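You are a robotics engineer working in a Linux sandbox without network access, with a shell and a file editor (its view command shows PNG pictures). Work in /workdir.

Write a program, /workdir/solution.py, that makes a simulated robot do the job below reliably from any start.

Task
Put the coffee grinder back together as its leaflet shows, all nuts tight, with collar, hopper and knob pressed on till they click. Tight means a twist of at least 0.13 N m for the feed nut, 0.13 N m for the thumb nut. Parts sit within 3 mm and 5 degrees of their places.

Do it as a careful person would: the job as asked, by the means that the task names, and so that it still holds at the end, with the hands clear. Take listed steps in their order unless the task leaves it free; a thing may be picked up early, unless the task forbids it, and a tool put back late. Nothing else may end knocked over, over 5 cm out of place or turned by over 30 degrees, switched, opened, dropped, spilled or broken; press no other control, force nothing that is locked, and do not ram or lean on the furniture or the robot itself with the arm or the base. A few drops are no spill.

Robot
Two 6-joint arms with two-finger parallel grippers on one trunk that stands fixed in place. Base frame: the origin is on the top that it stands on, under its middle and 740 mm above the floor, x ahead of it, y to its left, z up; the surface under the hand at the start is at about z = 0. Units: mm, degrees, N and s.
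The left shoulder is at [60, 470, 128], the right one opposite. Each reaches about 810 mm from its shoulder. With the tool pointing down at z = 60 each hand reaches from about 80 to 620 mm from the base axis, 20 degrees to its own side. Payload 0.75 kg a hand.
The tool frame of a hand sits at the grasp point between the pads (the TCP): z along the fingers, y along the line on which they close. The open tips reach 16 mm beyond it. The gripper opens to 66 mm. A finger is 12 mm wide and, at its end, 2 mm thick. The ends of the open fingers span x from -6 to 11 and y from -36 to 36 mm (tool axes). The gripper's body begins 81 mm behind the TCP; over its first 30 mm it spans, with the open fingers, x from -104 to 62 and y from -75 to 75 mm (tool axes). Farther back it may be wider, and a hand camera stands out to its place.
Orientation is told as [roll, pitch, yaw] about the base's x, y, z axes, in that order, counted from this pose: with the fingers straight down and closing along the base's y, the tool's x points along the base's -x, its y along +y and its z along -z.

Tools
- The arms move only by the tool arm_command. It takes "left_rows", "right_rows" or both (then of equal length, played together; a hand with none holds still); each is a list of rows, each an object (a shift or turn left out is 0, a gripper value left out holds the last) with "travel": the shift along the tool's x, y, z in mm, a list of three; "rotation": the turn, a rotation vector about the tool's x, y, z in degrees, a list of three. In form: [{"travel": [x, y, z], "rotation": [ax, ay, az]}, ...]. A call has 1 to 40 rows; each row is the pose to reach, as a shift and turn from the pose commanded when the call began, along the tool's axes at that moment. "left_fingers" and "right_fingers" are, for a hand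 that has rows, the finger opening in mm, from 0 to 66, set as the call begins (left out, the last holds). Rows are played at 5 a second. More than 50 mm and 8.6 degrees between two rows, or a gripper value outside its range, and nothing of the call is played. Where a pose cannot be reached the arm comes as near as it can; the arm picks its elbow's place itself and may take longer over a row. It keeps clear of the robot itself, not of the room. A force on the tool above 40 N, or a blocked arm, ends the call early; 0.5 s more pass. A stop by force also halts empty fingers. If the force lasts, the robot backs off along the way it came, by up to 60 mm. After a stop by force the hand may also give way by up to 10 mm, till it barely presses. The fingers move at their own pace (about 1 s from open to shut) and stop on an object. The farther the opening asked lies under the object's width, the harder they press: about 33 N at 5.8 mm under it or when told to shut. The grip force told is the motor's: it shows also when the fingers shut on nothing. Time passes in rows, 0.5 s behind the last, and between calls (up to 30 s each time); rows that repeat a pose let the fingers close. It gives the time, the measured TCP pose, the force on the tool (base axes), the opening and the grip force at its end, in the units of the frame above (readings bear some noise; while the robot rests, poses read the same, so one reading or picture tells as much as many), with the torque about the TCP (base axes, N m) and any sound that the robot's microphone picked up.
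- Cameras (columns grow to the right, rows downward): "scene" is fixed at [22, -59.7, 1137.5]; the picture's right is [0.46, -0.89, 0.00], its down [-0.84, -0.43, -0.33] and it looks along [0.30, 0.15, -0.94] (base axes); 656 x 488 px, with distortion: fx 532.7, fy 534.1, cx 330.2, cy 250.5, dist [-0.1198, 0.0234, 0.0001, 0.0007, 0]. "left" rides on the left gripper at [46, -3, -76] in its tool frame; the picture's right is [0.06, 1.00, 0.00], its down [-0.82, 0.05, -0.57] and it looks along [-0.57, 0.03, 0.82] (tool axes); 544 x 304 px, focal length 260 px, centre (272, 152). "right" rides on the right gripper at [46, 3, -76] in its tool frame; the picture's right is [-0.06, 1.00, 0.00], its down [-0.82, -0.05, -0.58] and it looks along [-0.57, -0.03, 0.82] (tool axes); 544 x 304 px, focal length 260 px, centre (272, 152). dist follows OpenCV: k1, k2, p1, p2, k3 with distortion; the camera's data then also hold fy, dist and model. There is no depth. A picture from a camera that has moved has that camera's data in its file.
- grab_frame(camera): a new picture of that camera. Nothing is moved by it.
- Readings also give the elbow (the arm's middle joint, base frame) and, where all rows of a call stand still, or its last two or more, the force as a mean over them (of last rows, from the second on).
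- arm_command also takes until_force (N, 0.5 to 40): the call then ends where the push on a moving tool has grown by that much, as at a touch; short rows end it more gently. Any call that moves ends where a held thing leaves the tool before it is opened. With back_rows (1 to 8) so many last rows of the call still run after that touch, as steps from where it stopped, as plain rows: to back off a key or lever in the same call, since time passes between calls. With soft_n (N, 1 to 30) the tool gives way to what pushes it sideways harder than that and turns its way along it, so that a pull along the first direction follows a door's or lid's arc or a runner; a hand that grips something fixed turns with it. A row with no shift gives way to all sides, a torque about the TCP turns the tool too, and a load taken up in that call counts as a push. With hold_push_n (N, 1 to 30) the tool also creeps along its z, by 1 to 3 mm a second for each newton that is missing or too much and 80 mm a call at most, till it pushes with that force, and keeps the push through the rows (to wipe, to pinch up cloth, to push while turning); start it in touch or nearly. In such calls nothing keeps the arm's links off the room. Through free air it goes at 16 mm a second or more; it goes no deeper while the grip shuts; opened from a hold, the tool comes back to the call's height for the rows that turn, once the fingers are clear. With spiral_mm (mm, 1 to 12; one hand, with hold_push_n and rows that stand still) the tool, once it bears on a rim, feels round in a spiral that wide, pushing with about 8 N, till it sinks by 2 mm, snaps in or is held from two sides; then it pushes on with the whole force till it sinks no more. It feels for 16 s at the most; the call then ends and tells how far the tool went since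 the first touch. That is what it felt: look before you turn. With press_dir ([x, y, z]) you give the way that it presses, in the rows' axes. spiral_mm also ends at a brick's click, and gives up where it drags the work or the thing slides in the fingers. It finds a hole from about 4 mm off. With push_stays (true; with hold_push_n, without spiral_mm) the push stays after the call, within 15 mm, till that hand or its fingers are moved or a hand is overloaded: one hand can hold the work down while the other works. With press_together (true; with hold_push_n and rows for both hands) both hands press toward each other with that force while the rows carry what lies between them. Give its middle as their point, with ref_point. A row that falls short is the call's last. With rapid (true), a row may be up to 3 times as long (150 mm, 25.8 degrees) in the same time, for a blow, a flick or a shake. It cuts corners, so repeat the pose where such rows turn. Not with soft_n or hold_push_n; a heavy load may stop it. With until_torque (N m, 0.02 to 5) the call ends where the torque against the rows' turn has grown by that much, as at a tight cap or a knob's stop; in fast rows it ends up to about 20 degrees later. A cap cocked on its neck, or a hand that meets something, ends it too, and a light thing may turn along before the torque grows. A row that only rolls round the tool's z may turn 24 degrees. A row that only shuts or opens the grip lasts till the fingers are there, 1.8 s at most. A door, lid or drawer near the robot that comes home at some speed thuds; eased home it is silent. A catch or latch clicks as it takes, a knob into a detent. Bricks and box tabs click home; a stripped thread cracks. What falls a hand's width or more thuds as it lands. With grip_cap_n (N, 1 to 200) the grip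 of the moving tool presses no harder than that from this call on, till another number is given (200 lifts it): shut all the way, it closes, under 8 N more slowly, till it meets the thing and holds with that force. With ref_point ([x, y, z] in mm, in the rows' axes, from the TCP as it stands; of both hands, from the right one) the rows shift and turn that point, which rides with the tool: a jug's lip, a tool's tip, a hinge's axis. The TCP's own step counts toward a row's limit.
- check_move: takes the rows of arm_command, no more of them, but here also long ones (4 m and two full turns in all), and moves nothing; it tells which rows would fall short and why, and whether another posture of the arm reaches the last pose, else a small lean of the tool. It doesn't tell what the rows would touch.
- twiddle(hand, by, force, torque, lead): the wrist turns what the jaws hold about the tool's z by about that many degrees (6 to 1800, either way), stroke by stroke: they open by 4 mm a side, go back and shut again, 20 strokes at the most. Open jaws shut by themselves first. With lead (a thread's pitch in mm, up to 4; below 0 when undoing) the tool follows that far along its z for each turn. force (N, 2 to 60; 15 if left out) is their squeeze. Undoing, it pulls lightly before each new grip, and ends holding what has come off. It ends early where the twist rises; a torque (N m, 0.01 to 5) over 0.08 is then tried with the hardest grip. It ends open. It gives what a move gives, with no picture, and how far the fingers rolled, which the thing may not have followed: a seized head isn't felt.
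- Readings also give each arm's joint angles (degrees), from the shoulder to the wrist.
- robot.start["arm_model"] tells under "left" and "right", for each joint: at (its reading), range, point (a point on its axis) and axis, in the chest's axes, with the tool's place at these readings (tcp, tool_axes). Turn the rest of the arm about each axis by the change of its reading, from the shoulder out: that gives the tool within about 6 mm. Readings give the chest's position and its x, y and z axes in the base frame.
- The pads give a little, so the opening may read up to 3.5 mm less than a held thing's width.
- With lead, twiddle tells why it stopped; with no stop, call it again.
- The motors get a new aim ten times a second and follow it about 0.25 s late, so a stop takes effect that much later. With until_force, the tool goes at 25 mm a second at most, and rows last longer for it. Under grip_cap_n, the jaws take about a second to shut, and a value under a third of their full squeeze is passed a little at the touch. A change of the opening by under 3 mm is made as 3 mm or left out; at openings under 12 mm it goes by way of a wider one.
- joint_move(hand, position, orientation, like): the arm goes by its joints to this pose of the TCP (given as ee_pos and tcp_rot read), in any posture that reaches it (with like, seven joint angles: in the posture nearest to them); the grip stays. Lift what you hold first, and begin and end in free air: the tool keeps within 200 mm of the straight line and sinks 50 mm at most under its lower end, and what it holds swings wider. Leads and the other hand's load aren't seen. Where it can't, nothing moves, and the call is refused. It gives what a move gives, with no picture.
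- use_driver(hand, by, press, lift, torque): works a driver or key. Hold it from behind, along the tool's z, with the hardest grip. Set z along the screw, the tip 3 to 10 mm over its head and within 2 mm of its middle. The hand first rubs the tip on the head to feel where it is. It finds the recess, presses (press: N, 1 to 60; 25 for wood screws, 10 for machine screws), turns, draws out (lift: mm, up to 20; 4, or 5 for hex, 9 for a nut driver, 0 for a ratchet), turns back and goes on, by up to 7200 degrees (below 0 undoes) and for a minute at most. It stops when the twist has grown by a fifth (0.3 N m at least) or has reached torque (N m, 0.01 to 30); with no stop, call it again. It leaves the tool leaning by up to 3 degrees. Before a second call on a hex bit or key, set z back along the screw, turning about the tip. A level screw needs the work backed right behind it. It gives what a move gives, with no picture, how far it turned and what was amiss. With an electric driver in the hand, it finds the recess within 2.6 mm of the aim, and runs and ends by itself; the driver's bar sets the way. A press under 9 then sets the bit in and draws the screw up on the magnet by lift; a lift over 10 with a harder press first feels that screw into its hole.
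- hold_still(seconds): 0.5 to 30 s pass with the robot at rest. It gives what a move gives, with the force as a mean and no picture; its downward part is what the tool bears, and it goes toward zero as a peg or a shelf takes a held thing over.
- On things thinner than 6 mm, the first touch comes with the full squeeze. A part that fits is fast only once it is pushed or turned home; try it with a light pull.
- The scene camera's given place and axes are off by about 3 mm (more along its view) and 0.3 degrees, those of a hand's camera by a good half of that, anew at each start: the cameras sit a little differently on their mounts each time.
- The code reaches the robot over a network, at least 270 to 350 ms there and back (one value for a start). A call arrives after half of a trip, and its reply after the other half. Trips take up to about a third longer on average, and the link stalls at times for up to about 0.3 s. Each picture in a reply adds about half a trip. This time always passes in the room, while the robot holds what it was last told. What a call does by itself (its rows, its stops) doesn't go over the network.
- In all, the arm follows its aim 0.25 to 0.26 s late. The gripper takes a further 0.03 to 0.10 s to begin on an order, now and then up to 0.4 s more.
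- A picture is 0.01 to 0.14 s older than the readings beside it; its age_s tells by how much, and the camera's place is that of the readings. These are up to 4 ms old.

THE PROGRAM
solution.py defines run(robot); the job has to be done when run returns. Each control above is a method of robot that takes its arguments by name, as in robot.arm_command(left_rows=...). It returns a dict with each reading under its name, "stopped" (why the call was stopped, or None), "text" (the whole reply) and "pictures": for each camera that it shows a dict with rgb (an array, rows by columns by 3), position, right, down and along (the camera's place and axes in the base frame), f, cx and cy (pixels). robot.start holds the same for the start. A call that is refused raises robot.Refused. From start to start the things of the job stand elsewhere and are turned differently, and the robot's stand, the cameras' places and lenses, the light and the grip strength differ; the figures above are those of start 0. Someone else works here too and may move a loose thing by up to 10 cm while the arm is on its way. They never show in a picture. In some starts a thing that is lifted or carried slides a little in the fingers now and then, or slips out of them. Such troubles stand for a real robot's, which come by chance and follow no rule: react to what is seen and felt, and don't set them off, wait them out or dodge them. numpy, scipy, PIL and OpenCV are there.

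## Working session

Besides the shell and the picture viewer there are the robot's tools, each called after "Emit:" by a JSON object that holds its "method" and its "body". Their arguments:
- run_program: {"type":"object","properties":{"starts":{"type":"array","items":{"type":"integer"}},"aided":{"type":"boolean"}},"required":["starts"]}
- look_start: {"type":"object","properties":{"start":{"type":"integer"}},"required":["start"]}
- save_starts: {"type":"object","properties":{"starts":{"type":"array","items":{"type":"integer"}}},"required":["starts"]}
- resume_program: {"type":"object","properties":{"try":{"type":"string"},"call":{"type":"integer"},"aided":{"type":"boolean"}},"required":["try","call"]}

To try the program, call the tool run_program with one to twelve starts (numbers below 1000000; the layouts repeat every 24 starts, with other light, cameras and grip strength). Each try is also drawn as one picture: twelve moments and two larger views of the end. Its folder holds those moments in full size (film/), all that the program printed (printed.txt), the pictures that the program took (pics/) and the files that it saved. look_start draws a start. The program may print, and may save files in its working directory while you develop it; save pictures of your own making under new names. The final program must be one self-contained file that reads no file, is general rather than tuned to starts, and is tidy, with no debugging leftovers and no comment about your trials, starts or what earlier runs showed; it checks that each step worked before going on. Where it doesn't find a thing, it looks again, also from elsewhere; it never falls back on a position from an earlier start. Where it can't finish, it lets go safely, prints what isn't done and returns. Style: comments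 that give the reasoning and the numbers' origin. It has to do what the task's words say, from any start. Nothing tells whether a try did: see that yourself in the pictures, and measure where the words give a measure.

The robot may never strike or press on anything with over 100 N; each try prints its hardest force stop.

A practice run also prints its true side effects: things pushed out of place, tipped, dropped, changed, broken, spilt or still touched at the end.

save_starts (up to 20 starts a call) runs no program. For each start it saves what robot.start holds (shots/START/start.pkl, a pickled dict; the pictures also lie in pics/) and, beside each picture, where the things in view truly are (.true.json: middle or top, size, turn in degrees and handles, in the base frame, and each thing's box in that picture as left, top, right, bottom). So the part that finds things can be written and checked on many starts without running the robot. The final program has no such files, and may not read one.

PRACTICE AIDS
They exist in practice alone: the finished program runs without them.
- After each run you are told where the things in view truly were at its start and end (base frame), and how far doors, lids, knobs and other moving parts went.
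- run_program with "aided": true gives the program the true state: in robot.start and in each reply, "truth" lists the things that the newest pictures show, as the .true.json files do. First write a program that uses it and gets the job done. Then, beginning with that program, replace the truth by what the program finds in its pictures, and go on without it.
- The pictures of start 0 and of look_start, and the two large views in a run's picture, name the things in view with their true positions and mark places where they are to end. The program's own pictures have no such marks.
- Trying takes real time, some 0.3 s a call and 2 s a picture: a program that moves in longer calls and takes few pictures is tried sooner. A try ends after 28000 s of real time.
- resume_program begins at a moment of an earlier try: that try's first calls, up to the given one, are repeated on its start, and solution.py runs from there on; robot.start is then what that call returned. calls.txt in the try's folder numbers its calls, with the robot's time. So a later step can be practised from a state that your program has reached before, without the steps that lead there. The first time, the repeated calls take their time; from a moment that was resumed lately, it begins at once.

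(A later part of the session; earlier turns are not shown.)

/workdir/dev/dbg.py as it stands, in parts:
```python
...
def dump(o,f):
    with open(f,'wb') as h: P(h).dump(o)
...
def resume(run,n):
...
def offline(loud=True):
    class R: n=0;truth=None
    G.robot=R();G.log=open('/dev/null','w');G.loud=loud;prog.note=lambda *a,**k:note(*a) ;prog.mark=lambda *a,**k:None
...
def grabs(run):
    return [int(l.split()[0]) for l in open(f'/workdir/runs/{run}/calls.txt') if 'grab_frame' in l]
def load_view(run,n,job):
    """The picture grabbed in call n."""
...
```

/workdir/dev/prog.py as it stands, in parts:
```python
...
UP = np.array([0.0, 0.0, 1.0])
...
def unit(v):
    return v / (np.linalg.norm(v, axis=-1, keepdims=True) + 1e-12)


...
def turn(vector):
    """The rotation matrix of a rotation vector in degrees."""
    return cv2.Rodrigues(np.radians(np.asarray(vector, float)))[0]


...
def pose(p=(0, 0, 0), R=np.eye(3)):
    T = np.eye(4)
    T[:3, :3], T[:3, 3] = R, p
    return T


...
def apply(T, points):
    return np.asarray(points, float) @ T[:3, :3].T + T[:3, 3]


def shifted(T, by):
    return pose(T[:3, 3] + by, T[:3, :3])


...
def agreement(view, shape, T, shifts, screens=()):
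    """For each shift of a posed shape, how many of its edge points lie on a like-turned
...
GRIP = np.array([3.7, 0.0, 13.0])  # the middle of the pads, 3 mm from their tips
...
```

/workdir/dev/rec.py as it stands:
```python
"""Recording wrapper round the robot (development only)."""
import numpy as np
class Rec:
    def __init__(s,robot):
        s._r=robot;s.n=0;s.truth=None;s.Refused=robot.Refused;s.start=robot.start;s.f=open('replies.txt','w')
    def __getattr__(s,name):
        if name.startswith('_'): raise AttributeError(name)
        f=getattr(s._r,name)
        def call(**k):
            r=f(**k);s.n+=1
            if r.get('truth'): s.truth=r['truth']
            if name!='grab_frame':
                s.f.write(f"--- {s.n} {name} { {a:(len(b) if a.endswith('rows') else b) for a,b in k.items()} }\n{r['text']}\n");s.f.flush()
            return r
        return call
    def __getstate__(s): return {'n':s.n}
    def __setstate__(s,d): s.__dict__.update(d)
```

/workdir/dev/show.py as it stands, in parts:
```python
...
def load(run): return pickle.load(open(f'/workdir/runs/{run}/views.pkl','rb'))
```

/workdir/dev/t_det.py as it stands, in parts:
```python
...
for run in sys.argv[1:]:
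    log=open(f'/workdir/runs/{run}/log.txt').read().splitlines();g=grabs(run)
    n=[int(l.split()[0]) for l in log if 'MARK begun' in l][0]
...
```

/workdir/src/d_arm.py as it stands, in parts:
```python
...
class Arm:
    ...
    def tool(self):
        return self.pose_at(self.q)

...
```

```bash
cd /workdir/runs; for d in 033_*; do echo -n "$d: "; grep -E " rests " $d/log.txt | awk '{printf "%s:%s ", substr($3,1,4), $(NF-1)}'; echo; done; grep -E -B8 -A8 "MISHAP" 033_start11/log.txt | cut -c1-150; grep -h "heard" 033_*/replies.txt | sort | uniq -c
```

```text
033_start0: thru:0.35 burr:0.96 lowe:2.67 feed:10.04 feed:13.01 feed:12.31 feed:8.54 
033_start1: thru:0.05 burr:-0.11 lowe:3.14 feed:6.69 
033_start10: thru:-0.02 burr:0.48 lowe:3.93 feed:6.93 
033_start11: thru:0.33 burr:0.18 lowe:9.04 lowe:3.44 feed:6.20 
033_start18: thru:-0.58 burr:-0.30 lowe:2.58 feed:6.75 
033_start2: thru:-0.09 burr:0.28 lowe:1.04 feed:6.54 
033_start3: thru:-0.06 burr:-0.18 lowe:2.93 feed:6.85 
033_start4: thru:-0.09 burr:-0.38 lowe:9.76 lowe:5.15 feed:6.90 
033_start5: thru:0.47 burr:0.21 lowe:2.97 feed:7.18 
033_start6: thru:0.24 burr:0.17 lowe:2.91 feed:6.44 
033_start7: thru:0.74 burr:0.70 lowe:2.90 feed:7.54 
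033_start8: thru:-0.64 burr:0.03 lowe:2.82 feed:6.63 
461 twist 2.42 -0.18 -40.38
462 twist 2.26 -0.13 -37.98
463 twist 2.01 -0.14 -36.15
464 twist 2.04 -0.23 -34.19
465 twist 2.56 -0.16 -31.82
473 grip [0.3 0.1 -1.3] 17.40
474 stroke 6.35 -0.65 True -0.16
482 grip [0.2 3.1 0.8] 17.40
483 MISHAP stopped in row 15 (left hand): the held thing left the tool; the commanded pose is now the measured one
548 gone dosing cup 0.01
548 found dosing cup [161.0 71.0 27.4] 0.00
548 found feed nut [84.0 252.0 12.6] 0.00
548 MARK again
548 stage feed nut left 12.69 345 -12 18.80 [170.0 210.0 0.0] 0
551 locate feed nut 0.33 0.40 [-1.3 0.5 0.0] 1.76 TRUE [-35.7 22.5 4.4] tilt 0
558 shut 19.10 18.80 [-0.1 0.4 0.4]
560 hold feed nut 0.47 0.39 [-8.3 0.1 7.7] [-0.2 -13.4 -0.1] 19.10 0.47 TRUE [-39.1 24.3 13.0] tilt 1
562 hold feed nut 0.32 0.39 [0.2 0.1 -0.7] [0.0 -0.5 0.0] 19.10 0.37 TRUE [3.2 44.5 24.3] tilt 13
564 lower [0.5 -0.0 -0.5] [-0.8 0.4 1.8]
565 lower [0.1 0.6 -3.0] [-0.1 -0.9 1.4]
568 fetch feed nut left 7.60 7.61 285 0 9.96 -46.39
570 locate feed nut 0.05 0.21 [-4.8 2.3 0.0] 0.73 TRUE [5.7 55.2 4.4] tilt 0
570 MISHAP the feed nut is not where it was
640 gone upper burr holder -0.00
640 gone feed nut -0.06
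640 found upper burr holder [159.0 265.0 17.0] 0.00
640 MARK again
646 grinder 0.73 0.82 [-0.2 0.2 0.2] -0.03 [0.0 0.0 0.1 0.1] 0.73
646 inspect feed nut 0.43 0.68 0.90 [0.2 -0.0 -0.3] 0.61 TRUE [4.1 -5.6 0.2] tilt 0
653 MARK touch
655 stroke 2.92 3.29 True -0.11
```

```bash
cd /workdir/runs; cat > /tmp/t2.py <<'E'
import glob,numpy as np,re,collections
D=collections.defaultdict(list)
for d in sorted(glob.glob('03[23]_*')+glob.glob('029_*')):
    prev=None;pt=None
    for l in open(d+'/log.txt'):
        w=l.split()
        if w[1]=='hold':
            k=re.match(r'\d+ hold ([a-z ]+)',l).group(1).strip();v=[np.array(x.split(),float) for x in re.findall(r'\[([^\]]*)\]',l)]
            ph={'shut':'first','MARK':'second','rests':'again'}.get(prev,'rest')
            D[k,ph].append(np.r_[v[0],v[1],v[-1][2]])
            if ph!='first' and (abs(v[0][0])>1.3 or abs(v[-1][2]-pt)>2.5): print(d,ph,l.strip()[:140],'dz',round(v[-1][2]-pt,1))
            pt=v[-1][2]
        prev=w[1]
for k in sorted(D):
    a=np.array(D[k])
    if k[1] in('first','second'): print(k,len(a),'x',a[:,0].mean().round(1),a[:,0].std().round(1),'y',a[:,1].std().round(1),'z',a[:,2].mean().round(1),a[:,2].std().round(1),'swing',a[:,4].mean().round(1),a[:,4].std().round(1),'truez',a[:,6].mean().round(1),a[:,6].std().round(1))
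E
python /tmp/t2.py
```

```text
029_start0 rest 407 hold thumb nut 0.62 0.76 [-0.1 -0.0 0.5] [-0.0 1.3 0.3] [0.2 0.1 0.4 1.0 0.6 0.6] 18.20 TRUE [-41.4 73.7 -27.8] tilt 0 dz -2.7
029_start0 second 445 hold thumb nut 0.35 0.53 [0.1 -0.0 -0.0] [-0.0 0.1 -0.0] [0.3 0.2 0.7 0.7 0.8 1.5] 18.00 TRUE [42.5 -0.7 -45.3] tilt 0 dz -44.8
029_start1 rest 147 hold knob 0.50 0.65 [-0.2 0.1 0.4] [-0.2 -0.4 0.0] [0.2 0.2 0.4 0.6 0.7 1.5] 24.90 TRUE [5.9 -128.1 -27.3] tilt 0 dz -7.2
029_start2 rest 214 hold knob 0.53 0.68 [0.0 -0.0 0.2] [-0.1 0.2 0.0] [0.2 0.2 0.4 0.6 0.6 1.5] 24.60 TRUE [119.0 -7.4 -28.4] tilt 0 dz 4.7
029_start6 second 285 hold feed nut 0.31 0.39 [1.4 0.1 -0.6] [-0.1 2.2 0.0] [0.3 0.2 0.6 0.6 0.8 1.5] 18.60 TRUE [-3.7 -4.5 -0.1] tilt 1 dz 0.0
029_start9 rest 79 hold hopper 0.64 0.72 [0.1 -0.0 -0.0] [-0.0 0.1 0.0] [0.1 0.1 0.1 0.2 0.1 1.5] 59.80 TRUE [64.7 -33.3 -23.8] tilt 0 dz 5.5
032_start0 second 252 hold grind collar 0.61 0.70 [0.2 0.0 -0.4] [0.0 0.2 -0.0] [0.1 0.1 0.2 0.6 0.3 1.3] 51.20 TRUE [8.0 -9.0 -50.9] tilt 0 dz -34.5
032_start0 rest 266 hold grind collar 0.44 0.67 [0.4 -0.0 -0.6] [-0.2 1.8 0.2] [0.1 0.1 0.2 0.6 0.2 1.2] 51.20 TRUE [3.5 7.1 -8.5] tilt 1 dz 42.4
032_start18 second 154 hold upper burr holder 0.16 0.24 [-1.4 0.2 -1.3] [0.0 -5.1 -0.0] [0.1 0.1 0.2 0.3 0.3 0.1] 34.60 TRUE [10.6 -3.5 -8.3] tilt 1 dz -7.9
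032_start18 again 166 hold upper burr holder 0.19 0.37 [-2.6 -0.2 -1.2] [-0.5 -2.4 -0.1] [0.1 0.1 0.1 0.3 0.2 0.2] 34.40 TRUE [9.8 -3.7 0.9] tilt 0 dz 9.2
032_start18 second 335 hold hopper 0.52 0.46 [-0.0 0.1 0.2] [-0.2 -0.2 0.1] [0.2 0.1 0.2 0.3 0.2 1.4] 58.90 TRUE [3.2 -2.9 -53.8] tilt 0 dz -6.5
032_start18 rest 352 hold hopper 0.60 0.57 [-1.2 0.1 -0.4] [-0.1 -1.0 0.1] [0.1 0.1 0.2 0.3 0.1 1.4] 58.90 TRUE [4.0 -1.0 -31.3] tilt 1 dz 22.5
032_start18 rest 358 hold hopper 0.15 0.20 [0.7 -0.1 -0.8] [-0.0 3.8 0.0] [0.2 0.2 0.3 0.5 0.2 1.4] 58.90 TRUE [2.4 1.0 -18.1] tilt 1 dz 13.2
032_start5 rest 228 hold hopper 0.17 0.17 [6.4 -0.1 -2.7] [0.2 6.0 -0.4] [0.3 0.3 0.5 0.9 0.3 0.9] 58.90 TRUE [-1.6 4.1 12.8] tilt 2 dz 11.0
032_start5 second 332 hold brush 0.37 0.62 [1.6 -0.1 0.4] [-0.2 3.5 -0.1] [0.2 0.2 0.6 0.4 0.3 1.4] 16.60 TRUE [-0.1 3.7 0.6] tilt 1 dz 0.7
032_start7 second 253 hold grind collar 0.68 0.87 [0.5 -0.0 -0.7] [0.2 1.4 -0.0] [0.1 0.1 0.2 0.4 0.4 1.5] 52.40 TRUE [4.8 11.3 -44.8] tilt 0 dz -12.4
032_start7 rest 279 hold hopper 0.65 0.67 [-0.0 0.1 -0.0] [-0.1 -0.1 0.1] [0.1 0.1 0.1 0.3 0.1 1.4] 60.00 TRUE [103.4 -37.9 -46.3] tilt 90 dz -9.0
032_start7 second 296 hold hopper 0.69 0.76 [0.0 0.0 -0.0] [0.1 0.1 -0.0] [0.1 0.1 0.1 0.2 0.1 1.5] 60.00 TRUE [4.0 9.6 -71.8] tilt 0 dz -27.5
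032_start7 second 421 hold knob 0.56 0.78 [0.1 0.0 -0.4] [-0.1 0.1 -0.1] [0.2 0.2 0.4 0.7 0.6 1.5] 24.80 TRUE [-71.0 -42.2 35.9] tilt 0 dz 21.3
032_start7 again 432 hold knob 0.57 0.78 [0.2 0.1 -0.1] [-0.3 0.7 -0.1] [0.2 0.2 0.4 0.7 0.6 1.5] 24.80 TRUE [-67.5 -51.7 45.3] tilt 0 dz 9.4
032_start7 again 454 hold knob 0.46 0.54 [1.7 0.1 -1.0] [-0.2 0.9 -0.1] [0.2 0.2 0.5 0.7 0.7 1.5] 24.80 TRUE [-68.3 -51.9 47.5] tilt 0 dz 1.4
032_start7 again 465 hold knob 0.52 0.51 [0.5 -0.0 -0.8] [-0.2 0.6 -0.1] [0.2 0.2 0.5 0.7 0.6 1.5] 24.80 TRUE [-67.8 -52.7 44.3] tilt 0 dz -3.2
032_start7 again 474 hold knob 0.46 0.64 [1.6 0.0 -1.0] [-0.8 5.7 -0.2] [0.2 0.1 0.4 0.6 0.7 1.5] 24.60 TRUE [-65.5 -53.1 45.9] tilt 0 dz 1.6
032_start7 second 521 hold spout 0.68 0.88 [-2.6 0.1 -0.1] [-0.0 -3.6 -0.0] [0.5 0.4 0.4 0.7 0.7 1.4] 26.60 TRUE [-1.7 4.6 1.2] tilt 0 dz 1.5
032_start7 again 527 hold spout 0.64 0.83 [3.5 0.0 -0.1] [-0.1 4.7 -0.0] [0.4 0.3 0.3 0.6 0.6 1.4] 26.60 TRUE [-0.6 4.8 -0.5] tilt 6 dz -1.7
032_start8 rest 542 hold hopper 0.70 0.59 [-0.3 -0.1 0.4] [0.1 -0.2 -0.2] [0.2 0.2 0.2 0.8 0.1 0.9] 59.40 TRUE [-108.7 22.7 -40.5] tilt 0 dz -40.5
032_start8 second 827 hold knob 0.59 0.68 [0.3 0.0 -0.3] [-0.1 0.1 -0.0] [0.2 0.2 0.5 0.7 0.6 1.5] 24.60 TRUE [-47.5 -69.5 39.7] tilt 0 dz 56.9
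033_start0 again 160 hold feed nut 0.32 0.44 [3.8 0.0 0.0] [-0.3 5.1 0.0] 17.20 0.39 TRUE [5.2 -4.7 -4.3] tilt 0 dz -3.9
033_start1 rest 92 hold knob 0.56 0.67 [-0.0 0.1 -0.2] [-0.1 0.0 0.0] 24.90 0.56 TRUE [50.7 -96.3 -30.5] tilt 0 dz -5.9
033_start1 second 231 hold feed nut 0.36 0.50 [1.4 0.0 -0.5] [-0.1 2.7 0.0] 18.30 0.39 TRUE [-1.9 -4.1 -1.7] tilt 0 dz -0.9
033_start11 rest 562 hold feed nut 0.32 0.39 [0.2 0.1 -0.7] [0.0 -0.5 0.0] 19.10 0.37 TRUE [3.2 44.5 24.3] tilt 13 dz 11.3
033_start18 second 133 hold feed nut 0.35 0.42 [1.7 0.0 -0.4] [0.1 3.3 -0.0] 17.60 0.37 TRUE [3.5 -0.8 -1.4] tilt 1 dz -1.0
033_start5 second 141 hold feed nut 0.36 0.52 [1.5 0.1 -0.4] [-0.1 3.0 0.0] 18.00 0.42 TRUE [-1.3 3.3 -1.0] tilt 0 dz -1.1
033_start6 second 259 hold feed nut 0.30 0.44 [1.9 -0.1 -0.8] [0.1 3.0 -0.0] 18.40 0.35 TRUE [-4.0 -4.1 -0.5] tilt 1 dz -0.7
('bean guard', 'first') 5 x 0.1 0.6 y 0.2 z -0.1 0.3 swing 0.0 0.2 truez -0.3 0.3
('bean guard', 'second') 4 x -0.0 0.0 y 0.0 z 0.2 0.0 swing -0.0 0.2 truez 0.1 0.3
('brush', 'first') 12 x -1.3 0.9 y 0.3 z 0.2 0.5 swing -2.1 1.5 truez 0.5 0.6
('brush', 'second') 3 x 0.8 0.6 y 0.0 z -0.2 0.5 swing 1.3 1.6 truez 0.2 0.4
('burr carrier', 'first') 20 x -0.2 0.5 y 0.3 z 0.0 0.3 swing -0.3 0.2 truez -0.2 0.5
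('burr carrier', 'second') 20 x 0.1 0.1 y 0.1 z -0.1 0.1 swing 0.2 0.3 truez -0.1 0.4
('die spring', 'first') 44 x -0.5 0.6 y 0.2 z 0.2 0.3 swing -1.6 2.0 truez 0.4 0.5
('die spring', 'second') 38 x -0.1 0.1 y 0.2 z 0.2 0.3 swing -0.4 1.5 truez 0.7 0.6
('dosing cup', 'first') 3 x 0.3 0.5 y 0.2 z -0.3 0.1 swing 0.5 0.2 truez -0.0 0.3
('feed nut', 'first') 21 x -0.5 1.9 y 0.2 z 0.1 1.7 swing -0.5 2.9 truez 0.2 2.9
('feed nut', 'second') 19 x 0.5 0.6 y 0.1 z -0.3 0.2 swing 0.8 1.2 truez -0.8 0.5
('grind collar', 'first') 7 x -0.7 0.8 y 0.3 z 0.0 0.2 swing -0.9 0.5 truez -6.9 11.8
('grind collar', 'second') 6 x 0.6 0.2 y 0.0 z -0.7 0.2 swing 1.7 0.8 truez -16.5 22.2
('hopper', 'first') 7 x -0.4 0.6 y 0.2 z 0.2 0.4 swing -0.1 0.6 truez -22.2 20.7
('hopper', 'second') 5 x -0.1 0.1 y 0.1 z 0.2 0.1 swing -0.4 0.7 truez -24.9 31.5
('hopper lid', 'first') 5 x -0.1 0.6 y 0.2 z 0.1 0.2 swing -0.1 0.2 truez 0.1 0.3
('hopper lid', 'second') 3 x -0.0 0.0 y 0.0 z 0.0 0.0 swing -0.1 0.0 truez -0.3 0.1
('knob', 'first') 6 x 0.4 0.3 y 0.3 z 0.1 0.3 swing 0.4 0.4 truez -13.5 15.9
('knob', 'second') 3 x 0.1 0.1 y 0.0 z -0.3 0.1 swing -0.0 0.2 truez 25.0 18.1
('lower burr', 'first') 20 x -0.4 0.6 y 0.3 z 0.1 0.3 swing -1.0 0.4 truez 0.1 0.3
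('lower burr', 'second') 20 x 0.2 0.1 y 0.1 z -0.3 0.2 swing 0.3 0.8 truez -0.1 0.3
('spout', 'first') 4 x -0.2 0.6 y 0.1 z -0.1 0.2 swing -0.5 0.9 truez 0.1 0.5
('spout', 'second') 2 x -1.3 1.3 y 0.0 z -0.0 0.0 swing -1.8 1.8 truez 0.8 0.4
('thrust washer', 'first') 25 x -0.1 0.5 y 0.3 z -0.2 0.3 swing -0.3 1.5 truez -0.3 0.5
('thrust washer', 'second') 20 x 0.1 0.3 y 0.1 z -0.1 0.3 swing 1.0 1.5 truez -0.2 0.5
('thumb nut', 'first') 28 x -0.3 0.7 y 0.3 z -0.2 0.4 swing -0.2 1.8 truez -1.9 6.8
('thumb nut', 'second') 4 x 0.1 0.1 y 0.1 z 0.2 0.2 swing 0.4 0.5 truez -11.1 19.8
('upper burr holder', 'first') 18 x -0.4 0.3 y 0.2 z 0.2 0.2 swing -0.4 0.2 truez 0.2 0.6
('upper burr holder', 'second') 14 x -0.1 0.4 y 0.1 z -0.1 0.4 swing -0.3 1.3 truez -0.3 2.2
```

```bash
cd /workdir/dev; cat > t_hold.py <<'E'
"""Score tables of held parts for slides and swings, from old runs."""
from dbg import *
import glob,re
offline(False)
out=[]
for run in sys.argv[2:]:
    log=open(f'/workdir/runs/{run}/log.txt').read().splitlines();g=grabs(run)
    for i,l in enumerate(log):
        if 'MARK fetched' not in l: continue
        n=int(l.split()[0]);job,e=resume(run,n);arm=[a for a in job.arms if a.held][0];kind=arm.held.kind
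        for l2 in log[i+1:]:
            if 'MARK' in l2 or 'MISHAP' in l2 or 'FAILED' in l2: break
            if l2.split()[1]!='hold': continue
            m=int(l2.split()[0]);view=load_view(run,m,job)
            across=view.tool[:3,1];ahead=unit(np.cross(across,UP));pivot=apply(view.tool,GRIP)
            xs=np.arange(-6,6.1,.5);zs=np.arange(-12,7,1.);S=np.array([x*ahead+z*UP for x in xs for z in zs]);sw=np.arange(-20,21,2)
            tab=[]
            for s in sw:
                T=pose(pivot,turn(s*across))@shifted(view.tool@arm.hold,-pivot)
                a,c=agreement(view,kind.shape,T,S);tab.append((a/(c+10)).reshape(len(xs),len(zs)))
            out.append((run,m,kind.name,np.array(tab),log[log.index(l2)-1].split()[1]=='MARK',l2.split('TRUE')[-1]))
pickle.dump(out,open(sys.argv[1],'wb'))
E
export OMP_NUM_THREADS=1; cd ../runs; A=$(ls -d 029_* 032_start0 032_start5); B=$(ls -d 033_* 032_start7 032_start8 032_start12 032_start18); cd ../dev; (python t_hold.py /tmp/h1.pkl $A &) ; python t_hold.py /tmp/h2.pkl $B; sleep 20; cat > /tmp/t3.py <<'E'
import pickle,numpy as np
O=pickle.load(open('/tmp/h1.pkl','rb'))+pickle.load(open('/tmp/h2.pkl','rb'))
xs=np.arange(-6,6.1,.5);zs=np.arange(-12,7,1.);sw=np.arange(-20,21,2)
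W,X,Z=np.meshgrid(sw,xs,zs,indexing='ij')
print(len(O))
for run,m,k,tab,first,tr in O:
    still=(abs(X)<=1)&(Z==0)&(W==0)
    s0=tab[still].max()
    c=tab-0.03*abs(X)-0.006*abs(Z)-0.004*abs(W);i=c.argmax()
    if c.flat[i]>s0+0.02: print(run,m,k,'first' if first else 'again',round(s0,2),round(tab.flat[i],2),'gain',round(c.flat[i]-s0,2),'x',X.flat[i],'z',Z.flat[i],'sw',W.flat[i],tr)
E
python /tmp/t3.py
```

```text
191
029_start0 77 thrust washer first 0.58 0.62 gain 0.02 x 0.0 z 0.0 sw -4  [3.8 -1.0 0.1] tilt 1
029_start1 250 lower burr first 0.47 0.56 gain 0.05 x -0.5 z 0.0 sw -4  [-2.1 -3.4 0.1] tilt 1
029_start1 261 lower burr again 0.42 0.51 gain 0.06 x 0.0 z 0.0 sw 6  [-2.0 -4.2 -0.4] tilt 8
029_start1 273 lower burr again 0.43 0.48 gain 0.03 x 0.0 z 0.0 sw 6  [-2.2 -4.0 -0.4] tilt 0
029_start1 283 lower burr again 0.35 0.5 gain 0.1 x 0.0 z 0.0 sw 14  [-2.0 -3.4 -0.2] tilt 6
029_start1 294 lower burr again 0.29 0.48 gain 0.13 x 0.0 z 0.0 sw 14  [-1.4 -4.1 -0.4] tilt 0
029_start1 305 lower burr again 0.29 0.49 gain 0.14 x 0.0 z 1.0 sw 14  [-1.4 -3.5 -0.4] tilt 0
029_start1 317 lower burr again 0.28 0.53 gain 0.19 x 0.0 z 0.0 sw 16  [-1.6 -4.0 0.0] tilt 0
029_start1 329 lower burr again 0.28 0.52 gain 0.17 x 0.5 z 0.0 sw 14  [-1.9 -4.1 -0.1] tilt 0
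029_start1 340 lower burr again 0.3 0.5 gain 0.13 x 0.0 z 1.0 sw 16  [-2.5 -3.7 -0.3] tilt 0
029_start1 352 lower burr again 0.28 0.55 gain 0.21 x 0.0 z 1.0 sw 16  [-1.9 -4.1 -0.4] tilt 0
029_start1 361 lower burr again 0.28 0.52 gain 0.17 x 0.0 z 1.0 sw 16  [-2.0 -3.8 -1.0] tilt 1
029_start2 409 die spring first 0.33 0.38 gain 0.03 x 0.0 z -1.0 sw -4  [1.9 1.3 1.0] tilt 1
029_start5 126 lower burr first 0.52 0.59 gain 0.04 x -0.5 z 0.0 sw -4  [-1.5 4.8 0.3] tilt 1
029_start5 227 die spring first 0.37 0.4 gain 0.02 x 0.0 z 0.0 sw -2  [-2.2 4.3 0.6] tilt 1
029_start5 251 die spring first 0.34 0.37 gain 0.02 x 0.0 z 0.0 sw -2  [-2.4 4.2 0.9] tilt 0
029_start5 277 die spring first 0.3 0.38 gain 0.03 x 0.0 z -2.0 sw -8  [-2.4 3.9 0.9] tilt 0
029_start6 386 die spring first 0.35 0.39 gain 0.03 x 0.0 z 0.0 sw -2  [-5.0 -3.1 1.5] tilt 1
029_start7 125 lower burr first 0.51 0.58 gain 0.04 x -0.5 z 0.0 sw -4  [0.6 4.7 0.1] tilt 1
029_start7 217 die spring first 0.43 0.48 gain 0.04 x 0.0 z 0.0 sw -2  [0.1 4.5 0.6] tilt 1
029_start9 205 lower burr first 0.47 0.55 gain 0.04 x -0.5 z 0.0 sw -4  [5.0 -3.1 0.0] tilt 0
032_start0 75 die spring first 0.33 0.37 gain 0.03 x 0.0 z 0.0 sw -4  [3.3 -1.4 0.3] tilt 0
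032_start0 126 die spring first 0.43 0.48 gain 0.04 x 0.0 z 0.0 sw -2  [3.3 -1.3 -0.1] tilt 0
032_start5 100 die spring first 0.39 0.43 gain 0.03 x 0.0 z 0.0 sw -2  [-2.8 4.9 0.5] tilt 1
032_start5 125 die spring first 0.3 0.39 gain 0.04 x 0.0 z -2.0 sw -8  [-1.2 3.8 -0.1] tilt 1
032_start5 262 bean guard first 0.58 0.65 gain 0.05 x 0.0 z -2.0 sw -2  [-1.7 4.7 0.2] tilt 1
032_start5 332 brush first 0.37 0.43 gain 0.05 x 0.0 z 0.0 sw 2  [-0.1 3.7 0.6] tilt 1
032_start18 130 die spring first 0.28 0.34 gain 0.04 x 0.0 z -2.0 sw -4  [3.0 0.5 -0.7] tilt 0
032_start18 154 upper burr holder first 0.1 0.16 gain 0.04 x 0.0 z 0.0 sw -4  [10.6 -3.5 -8.3] tilt 1
032_start18 166 upper burr holder again 0.11 0.2 gain 0.03 x 0.5 z 2.0 sw -8  [9.8 -3.7 0.9] tilt 0
032_start18 175 upper burr holder again 0.08 0.19 gain 0.05 x 0.5 z 2.0 sw -8  [10.1 -3.2 0.1] tilt 1
032_start7 76 die spring first 0.39 0.43 gain 0.03 x 0.0 z -1.0 sw -2  [-0.2 4.1 0.4] tilt 1
032_start7 454 knob again 0.38 0.58 gain 0.15 x -0.5 z 0.0 sw 10  [-68.3 -51.9 47.5] tilt 0
032_start7 465 knob again 0.35 0.58 gain 0.17 x -0.5 z 0.0 sw 10  [-67.8 -52.7 44.3] tilt 0
032_start7 474 knob again 0.2 0.55 gain 0.24 x -1.0 z 1.0 sw 18  [-65.5 -53.1 45.9] tilt 0
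032_start7 481 knob again 0.19 0.54 gain 0.25 x -1.0 z 0.0 sw 18  [-67.1 -55.6 45.5] tilt 0
032_start7 488 knob again 0.17 0.42 gain 0.14 x -1.0 z 0.0 sw 20  [-63.8 -53.9 45.7] tilt 0
032_start7 521 spout first 0.64 0.7 gain 0.02 x 0.5 z -1.0 sw -4  [-1.7 4.6 1.2] tilt 0
032_start8 538 hopper first 0.58 0.66 gain 0.07 x 0.0 z 0.0 sw -2  [1.4 1.8 0.0] tilt 2
032_start8 800 brush first 0.32 0.37 gain 0.03 x 0.0 z -2.0 sw 2  [2.0 1.6 0.4] tilt 0
032_start8 855 spout first 0.56 0.59 gain 0.02 x 0.0 z -1.0 sw -2  [1.1 1.4 0.3] tilt 1
033_start0 76 thrust washer first 0.55 0.58 gain 0.03 x 0.0 z 0.0 sw -2  [3.8 -1.2 0.1] tilt 0
033_start0 160 feed nut again 0.23 0.28 gain 0.04 x 0.0 z -3.0 sw 0  [5.2 -4.7 -4.3] tilt 0
033_start0 166 feed nut again 0.13 0.36 gain 0.17 x 0.0 z -3.0 sw 10  [4.6 -3.4 -2.9] tilt 1
033_start0 176 feed nut again 0.05 0.36 gain 0.24 x 0.5 z -3.0 sw 12  [4.2 -4.1 -2.8] tilt 1
033_start1 207 lower burr first 0.46 0.5 gain 0.02 x -0.5 z 0.0 sw -2  [-2.2 -3.3 -0.8] tilt 1
033_start10 188 lower burr first 0.48 0.51 gain 0.03 x 0.0 z 0.0 sw -2  [0.9 0.0 0.2] tilt 0
033_start18 115 lower burr first 0.43 0.48 gain 0.03 x -0.5 z 1.0 sw 0  [2.9 0.3 -0.4] tilt 1
033_start2 271 lower burr first 0.53 0.57 gain 0.03 x -0.5 z 1.0 sw 0  [3.0 0.9 -0.1] tilt 1
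033_start3 211 lower burr first 0.52 0.55 gain 0.02 x 0.0 z 0.0 sw -2  [5.2 2.3 -0.1] tilt 1
033_start5 121 lower burr first 0.47 0.53 gain 0.03 x -0.5 z 0.0 sw -4  [-1.8 3.9 -0.2] tilt 0
033_start7 118 lower burr first 0.5 0.55 gain 0.04 x 0.0 z 0.0 sw -2  [0.7 4.6 -0.1] tilt 1
033_start8 119 lower burr first 0.48 0.51 gain 0.02 x 0.0 z 0.0 sw -2  [1.6 1.4 -0.1] tilt 1
```

```bash
cd /workdir/dev; cat > /tmp/t3.py <<'E'
import pickle,numpy as np,collections
O=pickle.load(open('/tmp/h1.pkl','rb'))+pickle.load(open('/tmp/h2.pkl','rb'))
xs=np.arange(-6,6.1,.5);zs=np.arange(-12,7,1.);sw=np.arange(-20,21,2)
W,X,Z=np.meshgrid(sw,xs,zs,indexing='ij')
D=collections.defaultdict(list)
for run,m,k,tab,first,tr in O:
    s0=tab[(X==0)&(Z==0)&(W==0)].max()
    c=tab-0.03*abs(X)-0.006*abs(Z)-0.004*abs(W);i=c.argmax()
    if first: D[k].append((round(c.flat[i]-s0,2),round(s0,2)))
    elif '029_start1' not in run: print(run,m,k,round(s0,2),round(tab.flat[i],2),'gain',round(c.flat[i]-s0,2),'x',X.flat[i],'z',Z.flat[i],'sw',W.flat[i],tr)
for k,v in D.items(): a=np.array(v);print(k,len(a),np.sort(a[:,0])[::-1][:5],np.median(a[:,0]),'low score',np.sort(a[:,1])[:4])
E
python /tmp/t3.py
```

```text
032_start5 367 knob 0.61 0.62 gain 0.01 x 0.0 z 1.0 sw 0  [-1.1 5.0 -0.0] tilt 1
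032_start5 380 knob 0.6 0.62 gain 0.01 x 0.0 z 1.0 sw 0  [-1.1 5.9 -0.5] tilt 2
032_start5 388 knob 0.6 0.61 gain 0.0 x 0.0 z 1.0 sw 0  [-1.1 5.4 -0.7] tilt 1
032_start18 166 upper burr holder 0.09 0.2 gain 0.05 x 0.5 z 2.0 sw -8  [9.8 -3.7 0.9] tilt 0
032_start18 175 upper burr holder 0.04 0.19 gain 0.09 x 0.5 z 2.0 sw -8  [10.1 -3.2 0.1] tilt 1
032_start18 181 upper burr holder 0.05 0.19 gain 0.08 x 1.0 z 0.0 sw -6  [10.3 -3.8 0.9] tilt 2
032_start18 192 upper burr holder 0.07 0.2 gain 0.09 x 0.5 z 2.0 sw -4  [10.1 -4.0 0.4] tilt 3
032_start7 432 knob 0.58 0.58 gain 0.0 x 0.0 z 0.0 sw 0  [-67.5 -51.7 45.3] tilt 0
032_start7 444 knob 0.57 0.59 gain 0.01 x 0.0 z -1.0 sw 2  [-69.4 -51.9 46.1] tilt 0
032_start7 454 knob 0.25 0.58 gain 0.28 x -0.5 z 0.0 sw 10  [-68.3 -51.9 47.5] tilt 0
032_start7 465 knob 0.24 0.58 gain 0.29 x -0.5 z 0.0 sw 10  [-67.8 -52.7 44.3] tilt 0
032_start7 474 knob 0.17 0.55 gain 0.27 x -1.0 z 1.0 sw 18  [-65.5 -53.1 45.9] tilt 0
032_start7 481 knob 0.16 0.54 gain 0.28 x -1.0 z 0.0 sw 18  [-67.1 -55.6 45.5] tilt 0
032_start7 488 knob 0.13 0.42 gain 0.17 x -1.0 z 0.0 sw 20  [-63.8 -53.9 45.7] tilt 0
032_start7 527 spout 0.63 0.64 gain 0.0 x 0.0 z 0.0 sw -2  [-0.6 4.8 -0.5] tilt 6
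033_start0 160 feed nut 0.08 0.28 gain 0.18 x 0.0 z -3.0 sw 0  [5.2 -4.7 -4.3] tilt 0
033_start0 166 feed nut 0.09 0.36 gain 0.21 x 0.0 z -3.0 sw 10  [4.6 -3.4 -2.9] tilt 1
033_start0 176 feed nut 0.01 0.36 gain 0.27 x 0.5 z -3.0 sw 12  [4.2 -4.1 -2.8] tilt 1
033_start11 189 lower burr 0.52 0.54 gain 0.01 x -0.5 z 0.0 sw -2  [4.1 -5.1 0.4] tilt 0
033_start4 195 lower burr 0.59 0.59 gain 0.0 x 0.0 z 0.0 sw 0  [-2.4 0.7 -0.5] tilt 2
thrust washer 20 [0.03 0.02 0.01 0.01 0.01] 0.0 low score [0.5  0.54 0.54 0.55]
burr carrier 20 [0.01 0.   0.   0.   0.  ] 0.0 low score [0.5  0.54 0.55 0.56]
lower burr 20 [0.06 0.05 0.04 0.04 0.04] 0.02 low score [0.43 0.46 0.46 0.47]
feed nut 19 [0.02 0.02 0.02 0.01 0.  ] 0.0 low score [0.27 0.28 0.29 0.3 ]
die spring 38 [0.05 0.04 0.04 0.04 0.04] 0.02 low score [0.28 0.3  0.3  0.31]
upper burr holder 14 [0.04 0.   0.   0.   0.  ] 0.0 low score [0.1  0.51 0.57 0.57]
thumb nut 4 [0.01 0.01 0.   0.  ] 0.005 low score [0.35 0.38 0.38 0.41]
grind collar 6 [0. 0. 0. 0. 0.] 0.0 low score [0.54 0.57 0.61 0.61]
hopper 5 [0.09 0.   0.   0.   0.  ] 0.0 low score [0.52 0.56 0.64 0.69]
bean guard 4 [0.05 0.01 0.   0.  ] 0.005 low score [0.58 0.63 0.67 0.7 ]
hopper lid 3 [0.01 0.   0.  ] 0.0 low score [0.58 0.61 0.65]
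brush 3 [0.07 0.05 0.  ] 0.05 low score [0.28 0.37 0.37]
knob 3 [0.01 0.01 0.01] 0.01 low score [0.56 0.59 0.61]
spout 2 [0.02 0.02] 0.02 low score [0.56 0.64]
```

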